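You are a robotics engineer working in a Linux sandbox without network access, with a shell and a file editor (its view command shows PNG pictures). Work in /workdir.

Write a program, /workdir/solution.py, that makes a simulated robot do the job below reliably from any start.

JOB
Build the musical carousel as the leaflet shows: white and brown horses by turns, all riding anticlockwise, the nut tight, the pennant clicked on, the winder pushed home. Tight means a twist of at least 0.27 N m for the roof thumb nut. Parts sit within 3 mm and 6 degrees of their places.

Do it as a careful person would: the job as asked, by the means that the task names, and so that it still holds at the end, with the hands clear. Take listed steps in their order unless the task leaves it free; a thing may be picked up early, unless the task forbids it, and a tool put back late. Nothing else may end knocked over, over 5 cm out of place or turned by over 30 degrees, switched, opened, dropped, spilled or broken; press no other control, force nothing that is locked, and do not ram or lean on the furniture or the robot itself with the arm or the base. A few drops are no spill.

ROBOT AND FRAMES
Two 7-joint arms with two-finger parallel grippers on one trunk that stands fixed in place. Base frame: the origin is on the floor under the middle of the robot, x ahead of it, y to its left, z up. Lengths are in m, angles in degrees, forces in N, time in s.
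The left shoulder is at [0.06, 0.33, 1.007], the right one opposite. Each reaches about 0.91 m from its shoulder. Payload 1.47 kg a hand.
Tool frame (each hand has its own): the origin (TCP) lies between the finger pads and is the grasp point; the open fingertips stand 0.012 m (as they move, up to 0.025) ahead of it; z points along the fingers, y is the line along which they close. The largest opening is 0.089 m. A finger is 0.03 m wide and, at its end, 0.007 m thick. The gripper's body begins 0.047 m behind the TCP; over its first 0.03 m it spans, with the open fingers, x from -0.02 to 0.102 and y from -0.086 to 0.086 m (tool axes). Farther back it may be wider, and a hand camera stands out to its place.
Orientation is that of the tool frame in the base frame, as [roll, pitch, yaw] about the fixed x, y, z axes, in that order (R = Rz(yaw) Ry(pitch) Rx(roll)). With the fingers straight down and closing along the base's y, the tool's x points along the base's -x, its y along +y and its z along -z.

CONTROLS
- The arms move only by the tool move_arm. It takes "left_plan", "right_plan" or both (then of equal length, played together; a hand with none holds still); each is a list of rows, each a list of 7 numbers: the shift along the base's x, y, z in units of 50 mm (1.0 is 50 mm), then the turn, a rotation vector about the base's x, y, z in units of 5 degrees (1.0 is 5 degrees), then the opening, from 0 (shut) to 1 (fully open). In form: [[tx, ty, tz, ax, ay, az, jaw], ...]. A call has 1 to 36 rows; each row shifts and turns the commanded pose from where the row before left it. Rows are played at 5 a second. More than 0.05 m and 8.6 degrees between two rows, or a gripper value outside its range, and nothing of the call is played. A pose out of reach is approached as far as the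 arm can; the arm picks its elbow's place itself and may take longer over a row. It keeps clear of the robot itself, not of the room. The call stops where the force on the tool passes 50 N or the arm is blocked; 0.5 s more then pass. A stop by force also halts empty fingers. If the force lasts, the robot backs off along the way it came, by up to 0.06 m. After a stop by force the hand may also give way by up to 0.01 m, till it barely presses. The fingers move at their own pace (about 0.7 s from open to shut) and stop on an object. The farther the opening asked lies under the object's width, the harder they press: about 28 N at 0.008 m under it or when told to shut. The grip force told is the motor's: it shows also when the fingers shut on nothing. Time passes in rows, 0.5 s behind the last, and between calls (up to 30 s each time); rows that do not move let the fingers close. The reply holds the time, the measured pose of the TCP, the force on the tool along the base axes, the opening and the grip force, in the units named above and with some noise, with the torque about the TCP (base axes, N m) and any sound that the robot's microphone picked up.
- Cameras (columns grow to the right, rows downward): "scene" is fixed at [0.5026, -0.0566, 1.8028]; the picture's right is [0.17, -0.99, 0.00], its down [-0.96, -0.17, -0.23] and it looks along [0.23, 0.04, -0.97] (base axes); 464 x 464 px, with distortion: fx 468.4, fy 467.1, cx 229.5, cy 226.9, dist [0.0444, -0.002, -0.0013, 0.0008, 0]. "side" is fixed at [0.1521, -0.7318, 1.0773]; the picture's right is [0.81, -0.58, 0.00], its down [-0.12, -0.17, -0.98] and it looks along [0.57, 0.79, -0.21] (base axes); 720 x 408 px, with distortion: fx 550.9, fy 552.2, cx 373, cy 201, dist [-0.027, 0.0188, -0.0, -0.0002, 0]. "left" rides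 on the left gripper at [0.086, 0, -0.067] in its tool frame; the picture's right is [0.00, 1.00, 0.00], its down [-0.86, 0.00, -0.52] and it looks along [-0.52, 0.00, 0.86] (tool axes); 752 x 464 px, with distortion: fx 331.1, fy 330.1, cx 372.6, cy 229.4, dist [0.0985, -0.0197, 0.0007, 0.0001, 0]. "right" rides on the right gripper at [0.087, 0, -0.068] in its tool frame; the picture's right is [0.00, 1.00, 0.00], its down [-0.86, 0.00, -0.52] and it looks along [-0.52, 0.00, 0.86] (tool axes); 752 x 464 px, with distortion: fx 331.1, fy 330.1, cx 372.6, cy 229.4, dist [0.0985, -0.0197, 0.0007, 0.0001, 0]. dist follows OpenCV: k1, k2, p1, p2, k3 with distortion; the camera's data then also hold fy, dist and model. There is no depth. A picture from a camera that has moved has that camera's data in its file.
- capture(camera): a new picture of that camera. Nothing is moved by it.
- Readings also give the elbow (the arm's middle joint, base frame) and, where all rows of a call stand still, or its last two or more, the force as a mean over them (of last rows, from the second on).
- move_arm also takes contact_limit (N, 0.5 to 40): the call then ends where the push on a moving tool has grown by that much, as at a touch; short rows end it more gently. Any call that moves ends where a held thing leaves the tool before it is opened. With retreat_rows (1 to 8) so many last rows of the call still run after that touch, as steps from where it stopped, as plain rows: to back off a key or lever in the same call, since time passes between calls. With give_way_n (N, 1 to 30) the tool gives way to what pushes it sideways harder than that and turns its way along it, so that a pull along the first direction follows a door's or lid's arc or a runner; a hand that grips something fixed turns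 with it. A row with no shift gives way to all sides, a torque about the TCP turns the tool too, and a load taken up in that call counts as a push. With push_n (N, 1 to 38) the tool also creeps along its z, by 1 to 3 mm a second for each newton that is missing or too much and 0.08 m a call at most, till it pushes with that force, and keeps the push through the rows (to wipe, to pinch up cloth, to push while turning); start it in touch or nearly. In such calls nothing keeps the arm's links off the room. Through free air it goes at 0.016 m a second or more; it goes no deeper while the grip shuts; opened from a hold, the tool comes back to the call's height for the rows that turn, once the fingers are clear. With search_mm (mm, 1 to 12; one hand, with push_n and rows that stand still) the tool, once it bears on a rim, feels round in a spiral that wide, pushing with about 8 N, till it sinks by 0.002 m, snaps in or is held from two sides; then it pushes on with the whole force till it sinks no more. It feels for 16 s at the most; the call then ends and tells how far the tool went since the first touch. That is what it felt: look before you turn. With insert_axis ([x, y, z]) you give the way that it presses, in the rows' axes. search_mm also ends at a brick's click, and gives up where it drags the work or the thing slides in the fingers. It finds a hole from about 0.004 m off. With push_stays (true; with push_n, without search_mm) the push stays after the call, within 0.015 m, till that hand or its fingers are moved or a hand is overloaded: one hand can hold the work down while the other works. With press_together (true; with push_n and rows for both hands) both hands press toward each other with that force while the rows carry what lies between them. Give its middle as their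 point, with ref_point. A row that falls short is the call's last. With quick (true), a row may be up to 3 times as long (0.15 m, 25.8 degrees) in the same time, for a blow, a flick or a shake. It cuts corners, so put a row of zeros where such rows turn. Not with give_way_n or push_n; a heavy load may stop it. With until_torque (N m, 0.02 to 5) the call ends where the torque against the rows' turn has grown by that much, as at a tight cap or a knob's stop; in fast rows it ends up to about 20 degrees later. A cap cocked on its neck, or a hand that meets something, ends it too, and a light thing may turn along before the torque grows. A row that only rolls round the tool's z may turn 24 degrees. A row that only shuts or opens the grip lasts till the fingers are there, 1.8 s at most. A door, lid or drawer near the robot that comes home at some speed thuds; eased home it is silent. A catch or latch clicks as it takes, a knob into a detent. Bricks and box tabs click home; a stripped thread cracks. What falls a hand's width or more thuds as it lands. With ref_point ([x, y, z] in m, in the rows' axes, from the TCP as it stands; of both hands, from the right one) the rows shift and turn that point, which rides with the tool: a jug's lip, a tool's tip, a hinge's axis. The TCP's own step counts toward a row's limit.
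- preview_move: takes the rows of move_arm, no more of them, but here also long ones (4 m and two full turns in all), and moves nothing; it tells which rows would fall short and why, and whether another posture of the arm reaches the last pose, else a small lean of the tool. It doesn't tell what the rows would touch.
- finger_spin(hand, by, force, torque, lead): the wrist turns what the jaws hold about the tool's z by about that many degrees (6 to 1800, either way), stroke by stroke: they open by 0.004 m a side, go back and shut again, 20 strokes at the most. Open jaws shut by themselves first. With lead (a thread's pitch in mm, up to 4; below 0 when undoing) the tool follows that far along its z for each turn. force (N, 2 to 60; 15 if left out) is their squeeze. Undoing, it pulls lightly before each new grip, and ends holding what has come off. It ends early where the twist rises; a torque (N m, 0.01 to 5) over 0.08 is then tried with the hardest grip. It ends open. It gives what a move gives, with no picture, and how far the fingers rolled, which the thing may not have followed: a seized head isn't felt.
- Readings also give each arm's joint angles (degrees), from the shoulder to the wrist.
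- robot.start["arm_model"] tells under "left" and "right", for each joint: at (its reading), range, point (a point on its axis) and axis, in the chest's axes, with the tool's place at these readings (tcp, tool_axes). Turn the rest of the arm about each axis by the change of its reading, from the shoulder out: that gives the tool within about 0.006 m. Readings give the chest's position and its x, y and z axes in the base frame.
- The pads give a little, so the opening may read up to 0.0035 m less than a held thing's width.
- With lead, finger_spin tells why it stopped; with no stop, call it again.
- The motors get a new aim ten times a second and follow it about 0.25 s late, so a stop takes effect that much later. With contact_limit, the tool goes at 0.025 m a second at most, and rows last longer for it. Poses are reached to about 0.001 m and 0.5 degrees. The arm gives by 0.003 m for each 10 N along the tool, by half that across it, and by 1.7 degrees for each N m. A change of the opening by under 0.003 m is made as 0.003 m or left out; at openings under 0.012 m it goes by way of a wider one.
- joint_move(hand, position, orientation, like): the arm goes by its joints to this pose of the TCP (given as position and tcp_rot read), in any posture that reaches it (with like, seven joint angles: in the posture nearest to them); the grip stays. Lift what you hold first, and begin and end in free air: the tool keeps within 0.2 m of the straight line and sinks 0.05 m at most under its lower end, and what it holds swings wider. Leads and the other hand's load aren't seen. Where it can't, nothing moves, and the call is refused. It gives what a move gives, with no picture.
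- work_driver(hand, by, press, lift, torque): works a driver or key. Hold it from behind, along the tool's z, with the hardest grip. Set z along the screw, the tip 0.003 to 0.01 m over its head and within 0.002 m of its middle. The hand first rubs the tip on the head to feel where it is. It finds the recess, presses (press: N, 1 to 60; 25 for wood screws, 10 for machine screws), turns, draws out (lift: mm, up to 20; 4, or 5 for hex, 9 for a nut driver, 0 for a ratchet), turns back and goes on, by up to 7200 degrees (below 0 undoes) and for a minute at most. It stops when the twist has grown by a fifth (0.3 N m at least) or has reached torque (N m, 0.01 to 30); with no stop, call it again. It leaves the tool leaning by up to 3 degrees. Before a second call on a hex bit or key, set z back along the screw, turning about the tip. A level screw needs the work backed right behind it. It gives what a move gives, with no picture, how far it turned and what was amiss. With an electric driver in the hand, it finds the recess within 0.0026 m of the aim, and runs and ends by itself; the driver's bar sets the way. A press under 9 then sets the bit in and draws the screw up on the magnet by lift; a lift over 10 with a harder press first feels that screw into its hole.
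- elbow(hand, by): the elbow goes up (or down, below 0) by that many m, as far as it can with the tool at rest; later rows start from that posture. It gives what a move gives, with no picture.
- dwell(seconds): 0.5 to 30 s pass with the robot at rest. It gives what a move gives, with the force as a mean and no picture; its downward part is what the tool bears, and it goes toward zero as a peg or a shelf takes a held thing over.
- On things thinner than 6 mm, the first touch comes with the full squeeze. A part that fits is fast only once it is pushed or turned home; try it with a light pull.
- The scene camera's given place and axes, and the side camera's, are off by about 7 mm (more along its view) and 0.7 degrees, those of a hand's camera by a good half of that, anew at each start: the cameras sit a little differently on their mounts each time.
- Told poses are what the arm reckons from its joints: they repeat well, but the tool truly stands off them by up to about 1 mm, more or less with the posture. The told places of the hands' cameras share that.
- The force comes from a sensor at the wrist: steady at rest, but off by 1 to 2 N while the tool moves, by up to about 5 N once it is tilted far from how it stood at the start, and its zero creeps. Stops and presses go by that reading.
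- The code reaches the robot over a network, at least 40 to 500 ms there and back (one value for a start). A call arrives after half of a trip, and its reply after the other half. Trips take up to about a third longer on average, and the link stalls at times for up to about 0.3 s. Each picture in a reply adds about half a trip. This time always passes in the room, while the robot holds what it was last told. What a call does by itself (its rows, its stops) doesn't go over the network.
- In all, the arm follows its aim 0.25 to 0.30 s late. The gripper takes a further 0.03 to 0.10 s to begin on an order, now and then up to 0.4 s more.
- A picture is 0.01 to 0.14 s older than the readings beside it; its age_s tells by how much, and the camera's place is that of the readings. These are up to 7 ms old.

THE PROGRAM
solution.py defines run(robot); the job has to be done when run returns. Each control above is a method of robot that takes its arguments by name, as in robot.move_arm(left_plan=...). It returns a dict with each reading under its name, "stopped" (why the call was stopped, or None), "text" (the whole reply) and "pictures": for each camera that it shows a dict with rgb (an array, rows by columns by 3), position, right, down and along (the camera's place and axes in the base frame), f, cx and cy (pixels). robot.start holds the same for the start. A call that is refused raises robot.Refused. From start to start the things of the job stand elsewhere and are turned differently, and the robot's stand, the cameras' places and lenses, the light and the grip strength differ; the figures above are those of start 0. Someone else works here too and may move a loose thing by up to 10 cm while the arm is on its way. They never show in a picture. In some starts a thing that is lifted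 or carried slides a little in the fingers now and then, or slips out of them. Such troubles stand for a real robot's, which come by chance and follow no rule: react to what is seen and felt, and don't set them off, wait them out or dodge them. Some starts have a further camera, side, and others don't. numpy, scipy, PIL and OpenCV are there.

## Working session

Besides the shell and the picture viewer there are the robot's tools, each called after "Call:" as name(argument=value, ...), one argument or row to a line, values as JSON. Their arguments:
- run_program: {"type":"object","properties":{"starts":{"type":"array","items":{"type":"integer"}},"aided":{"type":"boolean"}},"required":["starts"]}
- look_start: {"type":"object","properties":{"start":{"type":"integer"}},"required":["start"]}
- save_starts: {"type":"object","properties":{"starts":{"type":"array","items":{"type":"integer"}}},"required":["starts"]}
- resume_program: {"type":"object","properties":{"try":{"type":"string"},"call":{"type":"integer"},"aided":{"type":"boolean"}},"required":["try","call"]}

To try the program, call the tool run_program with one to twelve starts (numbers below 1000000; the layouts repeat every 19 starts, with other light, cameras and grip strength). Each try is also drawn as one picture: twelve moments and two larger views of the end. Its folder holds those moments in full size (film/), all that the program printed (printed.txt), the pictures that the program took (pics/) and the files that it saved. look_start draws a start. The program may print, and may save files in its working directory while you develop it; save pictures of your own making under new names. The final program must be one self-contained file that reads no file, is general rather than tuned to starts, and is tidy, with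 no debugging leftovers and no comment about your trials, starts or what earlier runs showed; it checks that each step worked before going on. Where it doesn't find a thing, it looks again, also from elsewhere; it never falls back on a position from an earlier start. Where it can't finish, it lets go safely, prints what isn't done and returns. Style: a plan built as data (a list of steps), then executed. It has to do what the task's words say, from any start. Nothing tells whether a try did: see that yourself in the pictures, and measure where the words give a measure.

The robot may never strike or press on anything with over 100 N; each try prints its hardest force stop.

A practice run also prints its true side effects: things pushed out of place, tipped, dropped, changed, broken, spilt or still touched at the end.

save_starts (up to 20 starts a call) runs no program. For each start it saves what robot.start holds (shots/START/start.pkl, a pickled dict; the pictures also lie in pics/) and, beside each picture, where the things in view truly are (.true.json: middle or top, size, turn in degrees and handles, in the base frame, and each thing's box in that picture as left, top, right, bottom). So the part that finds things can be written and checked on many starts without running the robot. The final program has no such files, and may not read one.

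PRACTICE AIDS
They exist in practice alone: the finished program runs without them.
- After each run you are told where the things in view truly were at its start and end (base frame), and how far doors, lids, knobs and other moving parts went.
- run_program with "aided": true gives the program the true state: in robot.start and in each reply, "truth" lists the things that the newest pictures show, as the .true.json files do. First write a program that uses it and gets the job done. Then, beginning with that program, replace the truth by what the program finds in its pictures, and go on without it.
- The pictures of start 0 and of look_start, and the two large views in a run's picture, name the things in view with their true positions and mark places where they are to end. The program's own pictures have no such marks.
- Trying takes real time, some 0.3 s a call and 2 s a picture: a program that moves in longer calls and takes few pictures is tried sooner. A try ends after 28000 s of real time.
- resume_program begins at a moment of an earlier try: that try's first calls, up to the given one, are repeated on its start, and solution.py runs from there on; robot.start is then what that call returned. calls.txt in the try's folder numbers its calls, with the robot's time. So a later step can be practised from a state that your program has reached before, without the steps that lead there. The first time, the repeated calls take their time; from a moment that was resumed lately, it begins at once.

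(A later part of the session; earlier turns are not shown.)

```bash
cd /workdir; cat src/e_bench.py src/f_grip.py
```

```text
# ---------------------------------------------------------------- the workbench

# What each hand looks at first: how far out and back on the board, heading, tilt and distance.
SURVEY = [(0.2, -0.04, 90, -10, 0.26), (0.2, -0.02, 20, 5, 0.28), (0.13, -0.02, -90, 0, 0.3),
          (0.05, -0.03, -55, 25, 0.3), (0.19, -0.05, -165, -22, 0.31)]


class Bench:
    """The two hands, and the board with the parts as far as they have been found."""

    def __init__(self, robot):
        self.robot, self.hands = robot, [Hand(robot, side) for side in ("left", "right")]
        self.overhead, self.parts = Camera(), kit()
        self.board, self.leaflet, self.stands = Body("board", BOARD), Body("leaflet", LEAFLET, spacing=0.03), []

    @property
    def things(self):
        return [body for body in (self.board, *self.stands, *self.parts.values()) if body.pose is not None]

    @property
    def lost(self):
        return [part for part in self.parts.values() if part.local is None]

    def named(self, name):
        return self.parts.get(name, self.board)

    def other(self, hand):
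        return self.hands[hand is self.hands[0]]

    # ------------------------------------------------------------ getting about

    def obstacles(self, hand, without=()):
        """Points on all that the hand has to keep clear of."""
        bodies = [body for body in (*self.things[1:], self.leaflet) if body not in (hand.held, *without)]
        if self.other(hand) not in without:
            bodies += [self.other(hand).gripper, self.other(hand).forearm]
        return np.concatenate([apply(body.pose, body.surface) for body in bodies])

    def travel(self, hand, goal, *keep_off):
        poses = hand.route(goal, np.concatenate([self.obstacles(hand), *keep_off]))
        if poses is None:
            raise Trouble(f"the {hand.side} hand has no free way")
        if hand.move(*poses, pause=1):
            raise Trouble(f"the {hand.side} hand was stopped on its way")
        if norm((goal - hand.pose)[:3, 3]) > 8 * MM or norm(rotvec(goal @ inv(hand.pose))) > 4:
            raise Trouble(f"the {hand.side} hand fell short of its aim")

    def park(self, hand):
        """Brings the hand to its resting place, and the elbow upright if it has strayed."""
        if norm(hand.pose[:3, 3] - hand.rest[:3, 3]) > 0.02:
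            self.travel(hand, hand.rest)
            if norm(hand.read("elbow") - hand.chain.forward(hand.chain.posture(hand.rest))[1][3]) > 0.05:
                with suppress(self.robot.Refused):
                    hand.swing(hand.rest)

    def stand_back(self):
        """Opens the hands a little, draws them back from whatever they are at, and parks them."""
        for hand in self.hands:
            hand.held = None
            hand.jaws(min(hand.width + 8 * MM, WIDEST))
            if hand.clearance(hand.pose, hand.opening, self.obstacles(hand)) < 0.01:
                hand.move(hand.pose @ BACK_OFF, pace=0.005, contact_limit=8)
        for hand in self.hands * 2:
            with suppress(Trouble):
                self.park(hand)

    def watch(self, hand, point):
        """Brings a free hand to where its camera sees the point, best at right angles to the other hand's."""
        points, hiding = self.obstacles(hand), self.things + [self.other(hand).gripper]
        hand.opening, choices = WIDEST, []
        for heading, tilt, distance in product(range(0, 360, 15), (15, 30, 45), (0.2, 0.24, 0.28)):
            pose = looking_at(point, heading, tilt, distance)
            askew = np.cos(np.radians(heading - heading_of(self.other(hand).pose))) ** 2
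            swing = abs(hand.chain.wound(pose) - hand.chain.wound(hand.pose)) / 360
            choices.append((2 * askew + 5 * distance + abs(tilt - 30) / 100 + swing / 2, pose))
        for _, pose in sorted(choices, key=lambda choice: choice[0]):
            eye = (pose @ HAND_CAMERA)[:3, 3]
            if underside(pose, hand.opening) < FELT_HEIGHT + 0.03 or hand.clearance(pose, hand.opening, points) < 0.03:
                continue
            if cast(hiding, eye, unit(point - eye)[None])[0][0] > norm(point - eye) - 0.03:
                joints = hand.chain.posture(pose)
                if joints is None or hand.clearance(pose, hand.opening, points, joints) < 0.02:
                    continue
                poses = hand.route(pose, points)
                if poses and not hand.move(*poses, pause=1):
                    return True
        return False

    # ------------------------------------------------------------ finding things

    def look(self, hand, *watched):
        """Takes a picture; learns from it where the hand truly is, and how the parts have shifted."""
        view = hand.look()
        view.fingers += [self.other(hand).gripper, self.other(hand).forearm]
        held = [each.held for each in self.hands if each.held]
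        still = [thing for thing in self.things if thing not in held]
        frees = [thing.free(0.7 if thing in watched else 0.05) for thing in still if isinstance(thing, Part)]
        fit([view], still, [Free(view, 1, 0.1), *frees], held, (8, 5, 3, 2), density=6)
        hand.error = view.pose @ inv(view.told @ hand.camera.mount)
        view.fingers[0].pose = hand.pose
        self.follow_winder(view)
        return view

    def follow_winder(self, view):
        """Finds the winder again if it has slid out a little or the round drum has turned with it."""
        drum, winder, bush = self.parts["drum"], self.parts["winder"], Body("bush", [BUSH], np.eye(4))
        bush.parent = drum

        def rating():
            marks = np.concatenate([edge_marks([view], body, self.things) for body in (winder, bush)])
            return (marks.sum() + 20 * FAINT) / (len(marks) + 20), len(marks), drum.pose, winder.local

        if winder.parent is not drum or drum.pose is None:
            return
        found = [rating()]
        believed, count, pose, _ = found[0]
        if believed < FAINT and count > 30:
            for yaw, out, roll in product(np.arange(-30, 20, 2.5), (1, 4.5, 8), (-10, 10)):
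                drum.pose, winder.local = pose @ turn(z=yaw), shift(out * MM) @ IN_BUSH @ turn(roll, 3)
                frees = [Free(drum, 0.3, (0, 0, 1)), Free(winder, (2, 0.3, 0.7), (6, 3, 1))]
                fit([view], [winder, bush], frees, self.things, (5, 3))
                found.append(rating())
        best = max(found, key=lambda each: each[0])
        _, _, drum.pose, winder.local = best if best[0] > max(SEEN, believed + 0.15) else found[0]
        if len(found) > 1: log("FOLLOW", "%.2f > %.2f" % (believed, best[0]), fmt(inv(pose) @ drum.pose), fmt(winder.local))

    def expect_all_in_place(self, views):
        for part in self.parts.values():
            if not part.parent and part.pose is not None and has_gone(views, part, self.things):
                raise Trouble(f"the {part.name} isn't where it was")

    def look_down(self):
        return View(self.robot.capture(camera="scene")["pictures"]["scene"], self.overhead)

    def overviews(self):
        """Pictures of the whole table: from above, then from each hand held high."""
        yield self.look_down()
        for hand in self.hands:
            hand.swing(looking_at((0.75, 0.05 * hand.outward, FELT_HEIGHT), 180, -20, 0.52))
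            view = hand.look()
            hand.swing(hand.rest)
            yield view

    def find_board(self):
        for view in self.overviews():
            for self.board.pose in list(felt_patches(view)):
                learn_felt([view], [self.board])
                fit([view], [self.board], [Free(self.board, 10, (0, 0, 3))])
                self.leaflet.pose = self.board.pose
                if agreement([view], self.board, []) > 0.5 and self.locate(self.parts["drum"], [view]):
                    return view
        raise Trouble("the board with the drum is not to be seen")

    def felt_grid(self, beyond, spacing=2.5 * MM):
        """Places on the felt and so far beyond it, as far as the table goes in front."""
        side, back = FELT_SIZE / 2
        x, y = np.meshgrid(np.arange(-side - beyond, side + beyond, spacing),
                           np.arange(-back - min(beyond, 0.03), back + beyond, spacing))
        return apply(self.board.pose, np.stack([x, y, 0 * x], axis=-1)) * [1, 1, 0] + FELT_HEIGHT * UP

    def ground(self, places):
        """The places, moved up or down onto whatever lies there."""
        eye = apply(self.board.pose, 10 * UP)
        rays = unit(places.reshape(-1, 3) - eye)
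        depth = np.minimum(cast(self.things, eye, rays)[0], (TABLE_HEIGHT - eye[2]) / rays[:, 2])
        return (eye + depth[:, None] * rays).reshape(places.shape)

    def standing(self, part, views, others):
        """Poses in which the part may stand upright: their agreement, the doubt about them, and the pose."""
        search, part.fallen = Search(views, others[1:] + [self.leaflet]), False
        yaws = yaw_of(self.board.pose) + np.arange(0, max(part.period, 1), 15.0)
        guesses = list(search.guesses(part, shift(z=part.raised), self.felt_grid(0.03), yaws))
        others = others + [each for each in self.parts.values() if each.parent and each.rides_on(part)]
        for support, part.pose in guesses:
            if support > max(0.2, *[0.75 * guess[0] for guess in guesses]):
                showing = best_views(views, part.middle)
                if np.ptp(part.surface[:, 0]) > 0.1:
                    fit(showing, [part], [part.free(10)], others, (16, 11), density=6)
                fit(showing, [part], [part.free(5)], others, (8, 5, 3), density=6)
                for part.pose in search.likely_turns(part):
                    fit(showing, [part], [part.free(5)], others, (5, 3, 2), density=6)
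                    yield agreement(showing, part, others), 0, part.pose

    def lying(self, part, views, others):
        """The same for poses in which it may lie after a fall; those that sink into the ground are doubtful."""
        places, part.fallen = self.ground(self.felt_grid(0.08)), True
        x, y = np.meshgrid(*[np.arange(-0.05, 0.05, 2.5 * MM)] * 2)
        for spot in Search(views, others[1:] + [self.leaflet]).spots(part, places):
            showing = best_views(views, spot)
            search, around = Search(showing, others[1:] + [self.leaflet]), spot + np.stack([x, y, 0 * x], axis=-1)
            drops = {0, round(spot[2] - FELT_HEIGHT, 2)}
            guesses = [guess for drop in drops for lie in part.lies()
                       for guess in search.guesses(part, lie, around - drop * UP, np.arange(0, 360.0, 15), count=1)]
            for support, part.pose in sorted(guesses, key=lambda guess: -guess[0])[:20]:
                if support > 0.2:
                    fit(showing, [part], [part.free(8)], others, (8, 6, 4), density=6)
                    fit(showing, [part], [part.free(4)], others, (4, 3, 2))
                    sunk = min(spot[2], FELT_HEIGHT) - part.lowest
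                    yield agreement(showing, part, others), 0.05 + 30 * max(0, sunk - 2 * MM), part.pose

    def locate(self, part, views, fallen=False, least=SEEN):
        """Searches the pictures for a loose part, which may have fallen; tells whether it was found."""
        found = []
        for search in [self.standing] + [self.lying] * (fallen and part.tips > 0):
            part.pose = None
            found += [each for each in search(part, views, self.things) if each[0] > least]
        log("LOCATE", part.name, *["%.2f/%d" % (s - d, tilt_of(p)) for s, d, p in sorted(found, key=lambda f: f[1] - f[0])[:7]])
        _, doubt, part.pose = max(found, key=lambda each: each[0] - each[1], default=(0, 1, None))
        part.fallen = doubt > 0
        if any(thing.parent is part for thing in self.things):
            swivel(best_views(views, part.middle), part, self.things)
        if part.home is None and not part.fallen:
            part.home = shift(*part.pose[:2, 3], self.board.pose[2, 3]) @ turn(z=yaw_of(part.pose))
            self.stands += [Body("stand", part.stand, part.home)] * bool(part.stand)
        return part.pose is not None

    def tour(self, look, veer=0):
        """Pictures of the board from both hands, which stay well above whatever may stand on it."""
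        drum = self.parts["drum"]
        spindle = apply(drum.home if drum.pose is None else drum.pose,
                        Lathe([(45, 100, ANY), (45, 215, ANY), (0, 215)]).surface(0.01))
        unknown = np.r_[self.felt_grid(0, 0.016).reshape(-1, 3) + 0.1 * UP, spindle]
        views = []
        for hand in self.hands:
            hand.opening = WIDEST
            for out, back, heading, tilt, distance in SURVEY:
                point = apply(self.board.pose, (-hand.outward * out, back, 0))
                point[2] = FELT_HEIGHT
                with suppress(Trouble):
                    self.travel(hand, looking_at(point, hand.outward * (heading + veer), tilt, distance), unknown)
                    views.append(look(hand))
            self.travel(hand, hand.rest, unknown)
        return views

    def calibrate(self, views, reaches):
        """Fits the cameras' mounts together with all that has been found."""
        found = [part for part in self.parts.values() if part.pose is not None]
        frees = [Free(hand.camera, 6, 0.6) for hand in self.hands] + [Free(self.overhead, 20, 1.5)]
        frees += [Free(self.board, (6, 6, 1), (0, 0, 1))] + [part.free(5) for part in found]
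        fit(views, [self.board, *found], frees, self.stands, reaches, density=7)
        learn_felt(views, self.things)

    def survey(self):
        for hand in self.hands:
            hand.swing(hand.rest)
        overview, views = self.find_board(), self.tour(Hand.look)
        learn_felt(views, self.things)
        drum = self.parts["drum"]
        rough = drum.pose[:3, 3]
        nearest_first = sorted(views, key=lambda view: -unit(rough - view.eye) @ view.pose[:3, 2])
        if not any(self.locate(drum, [view]) for view in nearest_first):
            raise Trouble("the hands' cameras don't show the drum")
        correction = shift(*(drum.pose[:3, 3] - rough)[:2], FELT_HEIGHT - self.board.pose[2, 3])
        self.board.pose = self.leaflet.pose = correction @ self.board.pose
        if overview.camera is self.overhead:
            self.overhead.mount = inv(overview.told) @ correction @ overview.told
        self.calibrate(views + [overview], (16, 11, 7, 4))
        for part in self.parts.values():
            self.locate(part, views)
        self.calibrate(views + [overview], (4, 2))
        self.seek(views)

    def review(self):
        """Looks the board over again for loose parts that aren't where they were."""
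        views = self.tour(self.look)
        for part in self.parts.values():
            if not part.parent and part.pose is not None:
                if refit(best_views(views, part.middle, 3), part, self.things) < SEEN:
                    part.pose = None
        self.seek(views)

    def seek(self, views):
        """Searches for the lost parts in these pictures, and then in new ones from elsewhere."""
        for veer, least in ((0, SEEN), (35, FAINT), (-35, FAINT)):
            if veer and self.lost:
                views = views + self.tour(self.look, veer)
            for part in self.lost:
                if self.locate(part, views, fallen=True, least=least): log("FOUND", part.name, fmt(part.pose)); near(part)

# ---------------------------------------------------------------- choosing a grip

ALL_ROUND = range(0, 360, 10)
BACK_OFF = shift(z=-0.06)


@dataclass
class Grip:
    """The tool's pose in the part's frame, the part's width there, and the openings to take and leave it.

    A grip that holds less surely than the others has a `cost`; its fingers may come too deep by `spare`.
    """
    tool: np.ndarray
    width: float
    wide: float
    loose: float
    cost: float
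    spare: float = 0


def grips(width, corner, headings, tilts, inset=0, play=(16, 8), cost=0, spare=0):
    """Grips whose lowest finger corner lies `inset` short of the point `corner`; all in mm."""
    return [Grip(shift(*np.array(corner) * MM) @ turn(z=heading) @ shift(-np.sign(tilt) * inset * MM)
                 @ leaning(0, tilt) @ shift(-np.sign(tilt) * 15 * MM, 0, -fingertips(width * MM)),
                 width * MM, (width + play[0]) * MM, (width + play[1]) * MM, cost, spare * MM)
            for tilt in tilts for heading in headings]


def grips_as_it_lies(part):
    """Grips from above at the part's holds, with the fingers closing level; those by a pad's edge cost more."""
    found = []
    for rank, (width, frames) in enumerate(part.holds):
        slopes = np.abs((part.pose @ frames)[:, 2, 1])
        level = frames[slopes < min(slopes.min() + 0.04, 0.5)]
        for frame, tilt, aside, deep in product(level[::len(level) // 13 + 1], ALL_ROUND,
                                                (-12, -9, -5, 0, 5, 9, 12), (2, 3.5, 5.5, 9, 15)):
            tool = frame @ leaning(0, tilt) @ shift(aside * MM, 0, deep * MM - fingertips(width))
            if (part.pose @ tool)[2, 2] < -0.35:
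                cost = rank + 3 / deep + 3 / (15 - abs(aside))
                found.append(Grip(tool, width, width + 14 * MM, width + 12 * MM, cost))
    return found


def awkwardness(hand, stations, points, limit):
    """How near the arm comes to its limits and to the points, at these poses with these openings."""
    total = 0
    for pose, opening in stations:
        joints = hand.chain.posture(pose) if total < limit else None
        if joints is None:
            return np.inf
        total += strain(joints) ** 8 + 3 * MM / max(hand.clearance(pose, opening, points, joints), 1e-6)
    return total


def fits(grip, part):
    """Whether the fingers touch the part nowhere but where they grip it."""
    points = apply(inv(grip.tool), np.r_[part.surface, part.surface + grip.spare * UP])
    return all(solid.distance(points) > 0 for opening in (grip.width + 2.5 * MM, grip.loose, grip.wide)
               for solid in gripper_solids(round(opening / MM)))


def choose_grip(bench, step, hands):
    """The hand, grip and seat with which the part is best taken and set in."""
    part, base, felt = bench.named(step.part), bench.named(step.base), bench.board.pose[2, 3]
    ground, seats = min(felt, part.lowest), step.seats(part, base)
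    possible = [grip for grip in step.grips
                if underside(part.pose @ grip.tool, grip.width) > ground + 0.4 * MM and fits(grip, part)]
    wheeled = [turn(z=share * (step.wheel - base.wheeled)) for share in (0.5, 1) if step.wheel]
    best, choice = 15.0, None
    for hand in hands:
        other = bench.other(hand)
        points = bench.obstacles(hand, without=[part] + [other] * (not other.held))
        takes = [part.pose @ grip.tool for grip in possible]
        costs = np.add.outer([grip.cost + awkwardness(hand, [(take, grip.wide), (take @ BACK_OFF, grip.wide)], points, best)
                              for grip, take in zip(possible, takes)], [cost for cost, _ in seats])
        costs += 2 * max(0, -hand.outward * part.pose[1, 3])
        for which, where in zip(*np.unravel_index(np.argsort(costs, axis=None), costs.shape)):
            if costs[which, where] > best:
                break
            grip, seat = possible[which], seats[where][1]
            leave, *later = [base.pose @ onward @ seat @ grip.tool for onward in (np.eye(4), *wheeled)]
            if underside(leave, grip.width) < felt + 0.4 * MM:
                continue
            swing = abs(hand.chain.wound(takes[which]) - hand.chain.wound(leave))
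            cost = costs[which, where] + swing / 600 + 2 * (swing > 15) + 3 * (swing > 200)
            stations = [(pose @ back, grip.loose) for pose in (leave, *later) for back in (np.eye(4), BACK_OFF)]
            stations.append((base.pose @ step.before(seat) @ grip.tool, grip.width))
            cost += awkwardness(hand, stations, points, best - cost)
            if cost < best:
                best, choice = cost, (hand, grip, seat)
    if choice is None:
        raise NoGrip(f"no hand can take the {part.name} as it lies")
    return choice


def easy_stroke(hand, place, grip, angle):
    """The grip turned anticlockwise round a place, in steps of 6 degrees, over the arc that strains the arm least."""
    poses = sorted((turn(z=yaw) @ grip.tool for yaw in range(0, 360, 6)),
                   key=lambda pose: hand.chain.wound(place @ pose))
    postures = [hand.chain.posture(place @ pose) for pose in poses]
    strains = np.array([1.5 if joints is None else strain(joints) for joints in postures])
    count = angle // 6 + 1
    first = np.convolve(strains ** 8, np.ones(count), "valid").argmin()
    if strains.min() > 1:
        raise Trouble(f"the {hand.side} hand doesn't reach the nut")
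    return [poses[index] for index in range(first, first + count) if strains[index] < 1]
```

```bash
cd /workdir; cat src/d_arm.py src/b_kit.py
```

```text
# ---------------------------------------------------------------- the arms

WIDEST = 89 * MM
WRIST = -0.247 * UP
STILL = [0] * 6
HAND_CAMERA = shift(0.0865, 0, -0.068) @ turn(z=90) @ turn(x=-31.13)


class Trouble(Exception):
    """A step didn't go as it should."""


class Shortfall(Trouble):
    """A step was done, but could be done better; nothing has gone astray."""

    def __init__(self, text, bearable=False):
        super().__init__(text)
        self.bearable = bearable


class NoGrip(Trouble):
    """A part can't be taken as it lies."""


def leaning(heading, tilt):
    """The tool turned so that its fingers point down and by `tilt` toward `heading`.

    The hand's camera looks toward `heading`, 31 degrees higher than the fingers.
    """
    return turn(z=heading) @ turn(y=180 - tilt)


def heading_of(pose):
    return yaw_of(pose @ turn(y=180))


def looking_at(point, heading, tilt, distance):
    """The tool's pose that has the point in the middle of the hand camera's picture."""
    return shift(*point) @ leaning(heading, tilt) @ shift(*-apply(HAND_CAMERA, distance * UP))


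def fingertips(opening):
    """How far the fingertips stand ahead of the TCP: the fingers swing on 55 mm links."""
    return np.sqrt(0.055 ** 2 - (0.0355 - (WIDEST - opening) / 2) ** 2) - 0.030


def slabs(*levels):
    return Block([(x, y, z) for xs, ys, z in levels for x in xs for y in ys], HIDDEN)


@lru_cache(maxsize=None)
def gripper_solids(opening_mm):
    """The fingers, their links, the body with the box on its back, the camera and its stalk."""
    half, tip = opening_mm / 2, fingertips(opening_mm * MM) / MM
    solids = []
    for s in (-1, 1):
        solids += [slabs(((-15, 15), (s * half, s * (half + 7.5)), tip),
                         ((-15, 15), (s * half, s * (half + 16)), tip - 40)),
                   slabs(((-16, 16), (s * half, s * (half + 20)), tip - 38),
                         ((-16, 16), (s * 14, s * (60 + 0.6 * half)), -42),
                         ((-16, 16), (s * 14, s * (60 + 0.6 * half)), -70))]
    return solids + [slabs(((-20, 29), (-53, 53), -47), ((-38, 38), (-48, 48), -155)),
                     slabs(((-40, 40), (-52, 40), -155), ((-40, 40), (-52, 40), -230)),
                     box((-58, -30), (-35, 35), (-122, -84), HIDDEN),
                     upright([(71, -86), (98, -69), (109, -90), (83, -107)], (-14, 14), HIDDEN),
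                     upright([(34, -131), (34, -119), (76, -93), (82, -101)], (-6, 6), HIDDEN)]


def underside(pose, opening, load=None):
    """The height of the lowest point of the gripper and its load."""
    solids = gripper_solids(round(opening / MM)) + ([load] if load else [])
    return (np.concatenate([solid.corners for solid in solids]) @ pose[2, :3]).min() + pose[2, 3]


def envelope(part):
    directions = unit(np.array(np.meshgrid(*[np.arange(-2, 3)] * 3)).reshape(3, -1).T)
    return Block(part.surface[np.unique((part.surface @ directions.T).argmax(axis=0))] / MM, ANY, part.local)


def strain(joints):
    """From 0 to 1 as the elbow or the wrist nears the end of its easy range."""
    return np.abs((joints[3:] - [95, 0, 86, 0]) / [67, 120, 64, 165]).max()


class Chain:
    """An arm's joints, to tell which poses it reaches at ease with the elbow up."""

    def __init__(self, start, side):
        model = start["arm_model"][side]
        chest = shift(*start["chest position"])
        chest[:3, :3] = np.array(start["chest axes"]).T
        self.at = np.array(model["at"])
        self.points = apply(chest, model["point"])
        self.axes = unit(np.array(model["axis"]) @ chest[:3, :3].T)
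        self.tool = chest @ shift(*model["tcp"])
        self.tool[:3, :3] = chest[:3, :3] @ np.array(model["tool_axes"]).T

    def forward(self, joints):
        turns = Rotation.from_rotvec(self.axes * np.radians(joints - self.at)[:, None]).as_matrix()
        pose, points, axes = np.eye(4), [], []
        for point, axis, rotation in zip(self.points, self.axes, turns):
            points.append(apply(pose, point))
            axes.append(pose[:3, :3] @ axis)
            joint = shift(*(point - rotation @ point))
            joint[:3, :3] = rotation
            pose = pose @ joint
        return pose @ self.tool, np.array(points), np.array(axes)

    def bearing(self, pose):
        """The direction from the shoulder to the wrist."""
        x, y, _ = apply(pose, WRIST) - self.points[0]
        return np.degrees(np.arctan2(y, x))

    def wound(self, pose):
        """The tool's heading, counted so that it never passes the last joint's stop."""
        return self.bearing(pose) + wrap(heading_of(pose) - self.bearing(pose) - 180)

    def posture(self, pose, seed=None):
        """Joint angles for the pose, or None where the arm would be stretched or cramped."""
        sense, bearing = np.sign(self.axes[0, 2]), self.bearing(pose)
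        joints = np.array([sense * bearing, 30, 0, 85, 0, 65, sense * (bearing - self.wound(pose))]
                          if seed is None else seed, float)
        for _ in range(20):
            now, points, axes = self.forward(joints)
            error = np.r_[pose[:3, 3] - now[:3, 3], 0.3 * np.radians(rotvec(pose @ inv(now)))]
            if norm(error) < 0.5 * MM:
                return joints if strain(joints) < 1 else None
            effect = np.r_[np.cross(axes, now[:3, 3] - points).T, 0.3 * axes.T] * [1, 1, 0, 1, 1, 1, 1]
            step = effect.T @ np.linalg.solve(effect @ effect.T + 1e-4 * np.eye(6), error)
            joints += np.degrees(step) * min(1, 0.4 / np.abs(step).max())
        return None


class Hand:
    """One arm with its gripper and camera.  `error` is how the tool was last seen off its told pose."""

    def __init__(self, robot, side):
        self.robot, self.side = robot, side
        self.chain, self.camera = Chain(robot.start, side), Camera()
        self.outward = 1 if side == "left" else -1
        self.rest = shift(0.5, 0.48 * self.outward, 1.03) @ leaning(-120 * self.outward, 0)
        self.error, self.held, self.gripped, self.heard = np.eye(4), None, 0.0, ""
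        self.take_in(robot.start)
        self.opening = self.width

    def read(self, name):
        return np.array(self.reply[f"{self.side}_{name}"], float)

    def take_in(self, reply):
        self.reply = reply
        self.heard += str(reply.get("heard") or "")
        self.told, self.width = shift(*self.read("position")), float(self.read("width"))
        self.told[:3, :3] = Rotation.from_euler("xyz", self.read("tcp_rot"), degrees=True).as_matrix()

    @property
    def pose(self):
        return self.error @ self.told

    @property
    def gripper(self):
        return Body("gripper", gripper_solids(round(self.width / MM)), self.pose)

    @property
    def forearm(self):
        elbow, _, wrist = self.chain.forward(self.read("joint angles"))[1][3:6]
        length, pose = norm(wrist - elbow) / MM, shift(*elbow)
        pose[:3, :3] = Rotation.align_vectors(wrist - elbow, UP)[0].as_matrix()
        profile = [(0, -60, HIDDEN), (60, -40, HIDDEN), (60, length + 40, HIDDEN), (0, length + 60)]
        return Body("forearm", [Lathe(profile)], pose, spacing=0.02)

    @property
    def load(self):
        """A block round what the hand holds, in the tool's frame."""
        return envelope(self.held) if self.held else None

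    def bringing(self, pose):
        """The tool's pose that has the held part at this pose."""
        return pose @ inv(self.held.local)

    def play(self, rows, **options):
        """Plays the rows; tells why they were cut short, or None."""
        jaw = float(np.clip(self.opening / WIDEST, 0, 1))
        for first in range(0, len(rows), 36):
            plan = [[float(value) for value in row] + [jaw] for row in rows[first:first + 36]]
            self.take_in(self.robot.move_arm(**{f"{self.side}_plan": plan}, **options))
            if self.held and self.width < max(self.gripped - 5 * MM, self.gripped / 2):
                part, self.held = self.held, None
                part.attach(None if part.parent is self else part.parent)
                raise Trouble(f"the {part.name} slipped out of the fingers")
            if self.reply["stopped"]:
                return self.reply["stopped"]
        return None

    def move(self, *goals, pace=0.045, spin=8.5, pause=0, **options):
        """Goes straight from goal to goal, in rows of `pace` m and `spin` degrees at most."""
        rows = []
        for start, goal in zip((self.pose, *goals), goals):
            move, twist = goal[:3, 3] - start[:3, 3], rotvec(goal @ inv(start))
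            count = int(max(norm(move) / pace, norm(twist) / spin)) + 1
            rows += [[*move / count / 0.05, *twist / count / 5]] * count
        return self.play(rows + [STILL] * pause, **options)

    def settle(self, goal, point=(0, 0, 0)):
        """Goes to a nearby pose, with this point of the tool's frame as exactly as the arm's steps allow."""
        if np.abs(rotvec(goal @ inv(self.pose))).max() > 0.5:
            self.move(goal, pace=0.01, pause=1)
        for gain in (1, 0.8, 0.6, 0.6):
            off = apply(goal, point) - apply(self.pose, point)
            if norm(off) < 0.6 * MM:
                break
            self.move(shift(*gain * off) @ self.pose, pace=0.01, pause=1)

    def circle(self, point, goal):
        """Goes round the upright through the point to a pose."""
        angle = self.chain.wound(self.pose) - self.chain.wound(goal)
        yaws = np.linspace(angle, 0, 2 + int(abs(angle) / 7.5))[1:]
        self.move(*[shift(*point) @ turn(z=yaw) @ shift(*-point) @ goal for yaw in yaws], pause=1)
        self.move(goal, pause=1)

    def feel(self, goal):
        """Goes slowly to a nearby pose; tells whether nothing stood in the way."""
        return any(not self.move(goal, pace=0.005, contact_limit=4) or norm((goal - self.pose)[:3, 3]) < 1.5 * MM
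                   for _ in range(2))

    def torque_about(self, point):
        """The torque on the tool about the upright through the point."""
        return (self.read("ft_torque") + np.cross(self.pose[:3, 3] - point, self.read("force")))[2]

    def jaws(self, opening):
        self.opening = opening
        self.play([STILL] * 2)

    def swing(self, goal):
        """Goes to a pose in free air by the joints, which also sets the elbow upright."""
        angles = Rotation.from_matrix(goal[:3, :3]).as_euler("xyz", degrees=True)
        self.take_in(self.robot.joint_move(hand=self.side, position=goal[:3, 3].tolist(),
                                           orientation=angles.tolist(),
                                           like=self.chain.posture(goal).tolist()))

    def look(self):
        picture = self.robot.capture(camera=self.side)["pictures"][self.side]
        fingers = Body("fingers", gripper_solids(round(self.width / MM))[:5], self.told)
        return View(picture, self.camera, [fingers], self.told @ HAND_CAMERA)

    def clearance(self, pose, opening, points, joints=None, load=None):
        """The least distance of the gripper, its load and the forearm from the points, up to 0.05 m."""
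        solids = gripper_solids(round(opening / MM)) + ([load] if load else [])
        local = apply(inv(pose), points[((points - apply(pose, -0.07 * UP)) ** 2).sum(axis=1) < 0.24 ** 2])
        least = 0.05
        for solid in solids:
            near = local[((local - solid.centre) ** 2).sum(axis=1) < (solid.radius + least) ** 2]
            least = min(least, solid.distance(near))
        if joints is not None:
            elbow, _, wrist = self.chain.forward(joints)[1][3:6]
            arm = np.linspace(elbow, wrist, 8)
            high = points[points[:, 2] > arm[:, 2].min() - 0.12][::3]
            least = min(least, norm(high[:, None] - arm).min(initial=1.0) - 0.07)
        return least

    def between(self, start, goal, pace=0.03):
        """Poses on the straight way, turning the way round that the wrist allows."""
        swing = self.chain.wound(goal) - self.chain.wound(start)
        lean = rotvec(inv(turn(z=swing) @ start) @ goal)
        move = goal[:3, 3] - start[:3, 3]
        count = int(np.ceil(max(norm(move) / pace, (abs(swing) + norm(lean)) / 7.9) - 1e-6))
        upright_start = shift(*-start[:3, 3]) @ start
        return [shift(*(start[:3, 3] + share * move)) @ turn(z=share * swing) @ upright_start
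                @ turn(*share * lean) for share in np.arange(1, count + 1) / max(count, 1)]

    def route(self, goal, points):
        """The shortest way to the goal over some stops in free air that keeps clear of the points, or None."""
        start, load = self.pose, self.load
        escape = 0.04 * (self.chain.posture(start) is None)
        margins = [self.clearance(end, self.opening, points, self.chain.posture(end), load) - 2 * MM
                   for end in (start, goal)]
        floor = min(FELT_HEIGHT + 0.015, *[underside(end, self.opening, load) - 2 * MM for end in (start, goal)])

        def passable(poses):
            joints = None
            for pose in poses:
                margin = min(0.02, *[least + 0.15 * max(0, norm(pose[:3, 3] - end[:3, 3]) - 0.04)
                                     for least, end in zip(margins, (start, goal))])
                joints = self.chain.posture(pose, joints)
                if (joints is None and norm(apply(pose - start, WRIST)) >= escape
                        or underside(pose, self.opening, load) < floor
                        or self.clearance(pose, self.opening, points, joints, load) < margin):
                    return False
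            return True

        stops = []
        for end in (start, goal):
            stops += [shift(*rise * way) @ end for rise in (0.04, 0.09, 0.15, 0.22) for way in (UP, -end[:3, 2])]
            for place in product((0.54, 0.62), self.outward * np.array([-0.1, 0.05, 0.2, 0.35]), (0.9, 1.0, 1.08)):
                stops += [shift(*(place - end[:3, 3])) @ end, shift(*place) @ leaning(heading_of(end), 0)]
        stops = [start, goal] + [stop for stop in stops if passable([stop])]
        spots = np.array([[*stop[:3, 3], self.chain.wound(stop) / 300, stop[2, 0] / 5] for stop in stops])
        lengths, legs = norm(spots[:, None] - spots) + 0.03, {}
        for _ in range(400):
            before, path = dijkstra(lengths, indices=0, return_predecessors=True)[1], [1]
            while path[0] > 0:
                path.insert(0, before[path[0]])
            if path[0] < 0:
                break
            for a, b in zip(path, path[1:]):
                if (a, b) not in legs:
                    legs[a, b] = passable(self.between(stops[a], stops[b], 0.012))
                    lengths[a, b] *= legs[a, b]
                    lengths[[stop for stop in (a, b) if stop > 1 and not legs[a, b]]] *= 1.1
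            if all(legs[leg] for leg in zip(path, path[1:])):
                return [pose for a, b in zip(path, path[1:]) for pose in self.between(stops[a], stops[b]) + [stops[b]]]
        return None

# ---------------------------------------------------------------- the kit
# A part's origin is the middle of its foot (the winder's lies on its axis).  The kit's
# frame is the drum's, with x toward the winder's bush.

ALONG_X, ALONG_Y = turn(y=90), turn(x=-90)
TABLE_HEIGHT, FELT_HEIGHT = 0.742, 0.749
FELT_SIZE = np.array([0.705, 0.315])
SPINDLE_TOP = 211 * MM
SOCKET_RADIUS = 45 * MM
IN_BUSH = shift(73.6 * MM, 0, 24 * MM)

BOARD = [box((-352.5, 352.5), (-157.3, 157.3), (-7, 0), FELT),
         box((-360, 360), (-165, 165), (-7, -0.05), WOOD)]
LEAFLET = [Block([(x, y, z) for x in (left, left + 30)
                  for y, z in ((195, -9), (310, 270), (440, 270), (440, -9))], ANY)
           for left in range(-270, 270, 30)]
HOLDER = [Lathe([(9.4, 0, BROWN), (9.4, 13, BROWN), (3.5, 13, ANY), (0, 12)])]
REST = [box((-17, -9.4), (-5.8, 5.8), (0, 12.1), BROWN), box((6.5, 14.5), (-5.2, 5.2), (0, 12.1), BROWN)]
BUSH = Lathe([(0, 52, BRASS), (7.8, 52, BRASS), (7.8, 72, BRASS), (4.4, 72, ANY), (0, 72)], shift(z=24 * MM) @ ALONG_X)
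DRUM = [Lathe([(0, 0.2, PINK), (69.1, 0.2, PINK), (69.1, 6.6, PINK), (65.6, 10.1, PINK),
               (65.6, 33.6, BRASS), (65.6, 37.4, PINK), (64.4, 40, PINK), (58, 40, PINK),
               (58, 12, PINK), (0, 12)]),
        Lathe([(0, 12, MIRROR), (3, 12, MIRROR), (3, 209.5, MIRROR), (1.5, 211, MIRROR), (0, 211)]),
        BUSH,
        *[box(x, (-23.1, 23.1), (12, 18.5), MIRROR) for x in ((11, 13.5), (46.5, 49))],
        *[box((11, 49), y, (12, 18.5), MIRROR) for y in ((-23.1, -20.6), (20.6, 23.1))]]
MOVEMENT = [bevelled((-15.7, 15.7), (-19.7, 19.7), (0.3, 7.9), 0.6, STEEL),
            bevelled((-8.8, 8.8), (-19.5, -6.1), (6, 25.7), 1.6, STEEL),
            box((-15, -1), (-4, 18), (7, 10.4), STEEL),
            Lathe([(0, -4.8, BRASS), (5.9, -4.8, BRASS), (5.9, 18.9, BRASS), (0, 18.9)],
                  shift(5 * MM, 0, 14.3 * MM) @ ALONG_Y)]
WINDER = [Lathe([(0, -19, BRASS), (2.9, -19, BRASS), (2.9, 6, BRASS), (0, 6)], ALONG_X),
          *[plate([(3.4, 0), (9.3, 12.9 * s), (11.9, 14 * s), (16.3, 13.7 * s), (18.6, 11 * s),
                   (16.7, 0)], (-2.8, 2.8), BRASS) for s in (-1, 1)]]
COVER = [Lathe([(0, 0.1, CREAM), (65.9, 0.1, CREAM), (65.9, 4, CREAM), (11.8, 4, CREAM),
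                (11.8, 15, CREAM), (3.2, 15, HOLE), (0, 15)])]
PLATFORM = [Lathe([(0, 0.1, BLUE), (63.6, 0.1, BRASS), (63.6, 4.2, BRASS), (61.9, 4.2, BLUE),
                   (11.7, 4.2, BLUE), (11.7, 17.9, BLUE), (3.3, 17.9, HOLE), (0, 17.9)]),
            *[Lathe([(0, 4, BRASS), (5.9, 4, BRASS), (5.9, 16.3, BRASS), (2.9, 16.2, HOLE), (0, 16.2)],
                    turn(z=angle) @ shift(SOCKET_RADIUS)) for angle in (0, 90, 180, 270)]]
COLUMN = [Lathe([(0, 0.1, BRASS), (13, 0.1, BRASS), (13, 5.2, MIRROR), (12.3, 5.2, MIRROR),
                 (12.3, 80, BRASS), (13, 80, BRASS), (13, 85.2, SILVER), (12.2, 86.1, SILVER),
                 (3.9, 86.1, ANY), (0, 86.1)])]
ROOF = [Lathe([(0, 0.1, BRASS), (68.3, 0.1, BRASS), (68.3, 2.7, STRIPED), (68.3, 8, STRIPED),
               (11.8, 24.7, PINK), (11.8, 40, PINK), (3.2, 40, HOLE), (0, 40)])]
NUT = [Lathe([(0, 0.1, BRASS), (11.8, 0.1, BRASS), (11.8, 12.5, BRASS), (2.5, 15.8, BRASS),
              (2.5, 23, BRASS), (1.4, 24, BRASS), (0, 24)])]
PENNANT = [Lathe([(0, 0.1, RED), (6.4, 0.1, RED), (6.4, 13, RED), (4.5, 14, RED), (1.1, 14, BRASS),
                  (1.1, 37.6, BRASS), (0, 37.6)]),
           upright([(1, 25), (1, 36.8), (19.6, 30.9)], (-0.3, 0.3), RED)]


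def horse(coat, saddle):
    legs = ([(12, 43), (16, 46), (22.3, 41), (20, 38)],
            [(19.6, 40), (22.3, 41), (20.9, 32.6), (18, 32.6)],
            [(-17, 44), (-13, 44), (-14.2, 36.5), (-17.1, 38.5)],
            [(-14.2, 36.5), (-17.1, 38.5), (-23.3, 33.5), (-21.5, 30.7)])
    return [Lathe([(0, 0, BRASS), (2.45, 0, BRASS), (2.45, 77.7, BRASS), (5.9, 79.7, BRASS),
                   (5.9, 90, BRASS), (2.5, 93.1, BRASS), (2.3, 95.4, BRASS), (0, 95.4)]),
            upright([(-15.8, 56.4), (-19.5, 51), (-16.5, 43.7), (12, 43.1), (16.1, 47), (16.1, 56)],
                    (-5.4, 5.4), coat),
            upright([(7.2, 56), (16.4, 52), (19.9, 70), (16.6, 73.4)], (-5.4, 5.4), coat),
            upright([(16.6, 73.4), (20.4, 71.3), (26.4, 61), (25.5, 58.6), (17.5, 61.9)],
                    (-5.4, 5.4), coat),
            box((-7, 7), (-6.1, 6.1), (48.9, 57.3), saddle),
            upright([(4.1, 58), (8, 58), (16.5, 73), (15.2, 74.8)], (-1.6, 1.6), BRASS),
            upright([(-18, 56), (-18, 52.5), (-24, 51), (-25.7, 54.1)], (-1.7, 1.7), BRASS),
            upright([(-23.1, 53), (-25.8, 53), (-27.2, 42.9), (-24.2, 42.9)], (-1.7, 1.7), BRASS),
            *[upright(leg, (2.2 * s, 4.8 * s), coat) for leg in legs for s in (-1, 1)]]


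def across(width, point, frame=np.eye(4), headings=range(0, 360, 5)):
    """A place to hold a part by: its width there (mm), and frames at the point whose y axes span it."""
    return width * MM, np.array([shift(*np.array(point) * MM) @ frame @ turn(z=heading) for heading in headings])


class Part(Body):
    """A part that looks the same every `period` degrees (0: round), and may lean by `play` degrees in its seat.

    It comes on a `stand`, which has it `raised` so high above its `home` on the felt.  Once it has
    `fallen`, it may lie tipped by up to `tips` degrees, and is taken by one of its `holds`.
    """

    def __init__(self, name, solids, holds=(), period=360, play=0.5, tips=45, stand=None, raised=0.0):
        super().__init__(name, solids)
        self.holds, self.period, self.play, self.tips = holds, period, play, tips
        self.stand, self.raised = stand, raised
        self.home, self.fallen, self.wheeled = None, False, 0

    def resting(self, lie):
        """The turned pose, with the part's middle over the origin and its lowest point level with it."""
        points = apply(lie, self.surface)
        return shift(*-points.mean(axis=0)[:2], -points[:, 2].min()) @ lie

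    def lies(self):
        """The ways in which it may lie after a fall, at even steps."""
        for tilt in np.arange(0, self.tips + 1, 22.5):
            count = max(1, round(4 * np.sin(np.radians(tilt))) * self.period // 90)
            for heading in np.arange(count) * self.period / count:
                yield self.resting(turn(y=tilt) @ turn(z=heading))

    def free(self, off):
        """Its freedom in a fit, some `off` mm from where it is thought: seated, held, fallen or standing."""
        if isinstance(self.parent, Body):
            return Free(self, (0.3, 0.3, 0.2), (self.play, self.play, 3 * bool(self.period)))
        if self.parent:
            pads, axis = inv(self.local) @ shift(z=10 * MM), self.local[:3, 2]
            pads = pads @ turn(y=np.degrees(np.arctan2(axis[0], axis[2])))
            return Free(self, (off, 0.3, off), (0.7, 2 * off, 2 * off * bool(self.period)), pads)
        if self.fallen:
            turns = 2 * off * np.array([1, 1, bool(self.period)])
            return Free(self, off / 2, turns, shift(*self.surface.mean(axis=0)))
        lean = 2 * bool(self.stand)
        return Free(self, (off, off, off / 10), (lean, lean, 2 * off * bool(self.period)))


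def kit():
    """The parts by name, the easiest to see first."""
    by_pole = [across(11.8, (0, 0, 85)), across(4.9, (0, 0, 24)), across(4.9, (0, 0, 8))]
    by_sides = [across(39.4, (0, 0, 7), headings=(0, 180)), across(31.4, (0, 0, 4), headings=(90, 270))]
    by_wings = [across(28, (14, 0, 0), headings=(0, 180)), across(5.8, (-5, 0, 0), ALONG_X)]
    parts = [Part("drum", DRUM, tips=0),
             Part("cover", COVER, [across(23.5, (0, 0, 10))], period=0),
             Part("platform", PLATFORM, [across(23.5, (0, 0, 12))], period=90, play=2),
             Part("roof", ROOF, [across(23.5, (0, 0, 33))], period=60, play=1),
             Part("column", COLUMN, [across(25.5, (0, 0, z)) for z in (65, 43, 20)], period=0, tips=113),
             Part("movement", MOVEMENT, by_sides, tips=180),
             *[Part(f"{which} {coat} horse", horse(*colours), by_pole, play=3, tips=135, stand=HOLDER)
               for coat, colours in (("white", (WHITE, RED)), ("brown", (BROWN, NAVY))) for which in ("first", "second")],
             Part("winder", WINDER, by_wings, play=2, tips=90, stand=REST, raised=15 * MM),
             Part("nut", NUT, [across(23.5, (0, 0, 6))], period=0, tips=158),
             Part("pennant", PENNANT, [across(12.8, (0, 0, 6))], tips=135)]
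    return {part.name: part for part in parts}
```

```bash
cd /workdir; cat lg.sh st.sh; W=200 ./st.sh 38 PRINT
```

```text
#!/bin/bash
# lg.sh RUN[.START] [from-pattern]: compact log
r=${1%%.*}; s=${1#*.}; [ "$s" = "$1" ] && s='*'
sed -n "/${2:-.}/,\$p" /workdir/runs/$(printf %03d $r)_start$s/log.txt | sed 's/ q\[[^]]*\]//; s/ r\[[^]]*\]//; s/move_ //; s/contact_limit/cl/' | sed 's/ F\[[^]]*\] M/ M/' | grep -v ' capture ' | cut -c1-${W:-230}
#!/bin/bash
# st.sh RUN [pattern]: grep all starts of a run
for d in /workdir/runs/$(printf %03d $1)_start*; do echo "== ${d##*_}"; grep -E "${2:-PRINT|FOUND|Error|TWISTS|END|REFUSED}" $d/log.txt | cut -c1-${W:-150}; done
== start64
PRINT The carousel is built.
== start65
PRINT Once more, since the movement isn't where it was.
PRINT Once more, since the second white horse sits 0.4 mm and 4.2 degrees off.
PRINT The carousel is built.
== start66
PRINT Once more, since the second white horse slipped out of the fingers.
PRINT Once more, since no hand can take the second white horse as it lies.
PRINT Once more, since no hand can take the second white horse as it lies.
PRINT Once more, since no hand can take the second white horse as it lies.
PRINT Once more, since no hand can take the second white horse as it lies.
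PRINT Once more, since the second white horse is caught on something.
PRINT Stopped, since the second white horse is caught on something.
PRINT Not done: mount the second white horse, straighten the first brown horse, straighten the second brown horse, straighten the first white horse, straighten the second white horse, set in the colum
== start67
PRINT Once more, since the first brown horse sits 1.6 mm and 5.5 degrees off.
PRINT Once more, since the second white horse slipped out of the fingers.
PRINT The carousel is built.
== start68
PRINT Once more, since the movement doesn't find its way in.
PRINT Once more, since the movement is not to be found.
PRINT Once more, since the movement is not to be found.
PRINT Once more, since the movement is not to be found.
PRINT Once more, since the movement is not to be found.
PRINT Once more, since the movement is not to be found.
PRINT Stopped, since the movement is not to be found.
PRINT Not done: set in the movement, push home the winder, set in the cover, set in the platform, mount the first brown horse, mount the second brown horse, mount the first white horse, mount the seco
== start69
PRINT Once more, since the cover isn't where it was.
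PRINT Once more, since the cover slipped out of the fingers.
PRINT Once more, since the cover sticks short of its seat.
PRINT Once more, since the left hand fell short of its aim.
PRINT The carousel is built.
== start70
PRINT The carousel is built.
== start71
PRINT The carousel is built.
== start72
PRINT Once more, since the second white horse sits 0.3 mm and 4.2 degrees off.
PRINT The carousel is built.
== start73
PRINT Once more, since the first brown horse sits 0.4 mm and 4.1 degrees off.
PRINT Once more, since the first white horse sits 0.2 mm and 4.0 degrees off.
PRINT Once more, since the roof sits 0.5 mm and 5.1 degrees off.
PRINT Once more, since the fingers didn't get hold of the winder.
PRINT The carousel is built.
== start74
PRINT Once more, since the cover isn't where it was.
PRINT Once more, since the cover slipped out of the fingers.
PRINT Once more, since the cover slipped out of the fingers.
PRINT Once more, since the second white horse slipped out of the fingers.
PRINT Once more, since the second white horse is not to be found.
PRINT Once more, since the second white horse is not to be found.
PRINT Once more, since the second white horse is not to be found.
PRINT Once more, since the second white horse is not to be found.
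PRINT Once more, since the second white horse is not to be found.
PRINT Stopped, since the second white horse isn't where it was.
PRINT Not done: mount the second white horse, straighten the first brown horse, straighten the second brown horse, straighten the first white horse, straighten the second white horse, set in the colum
== start75
PRINT Once more, since the fingers didn't get hold of the cover.
PRINT The carousel is built.
```

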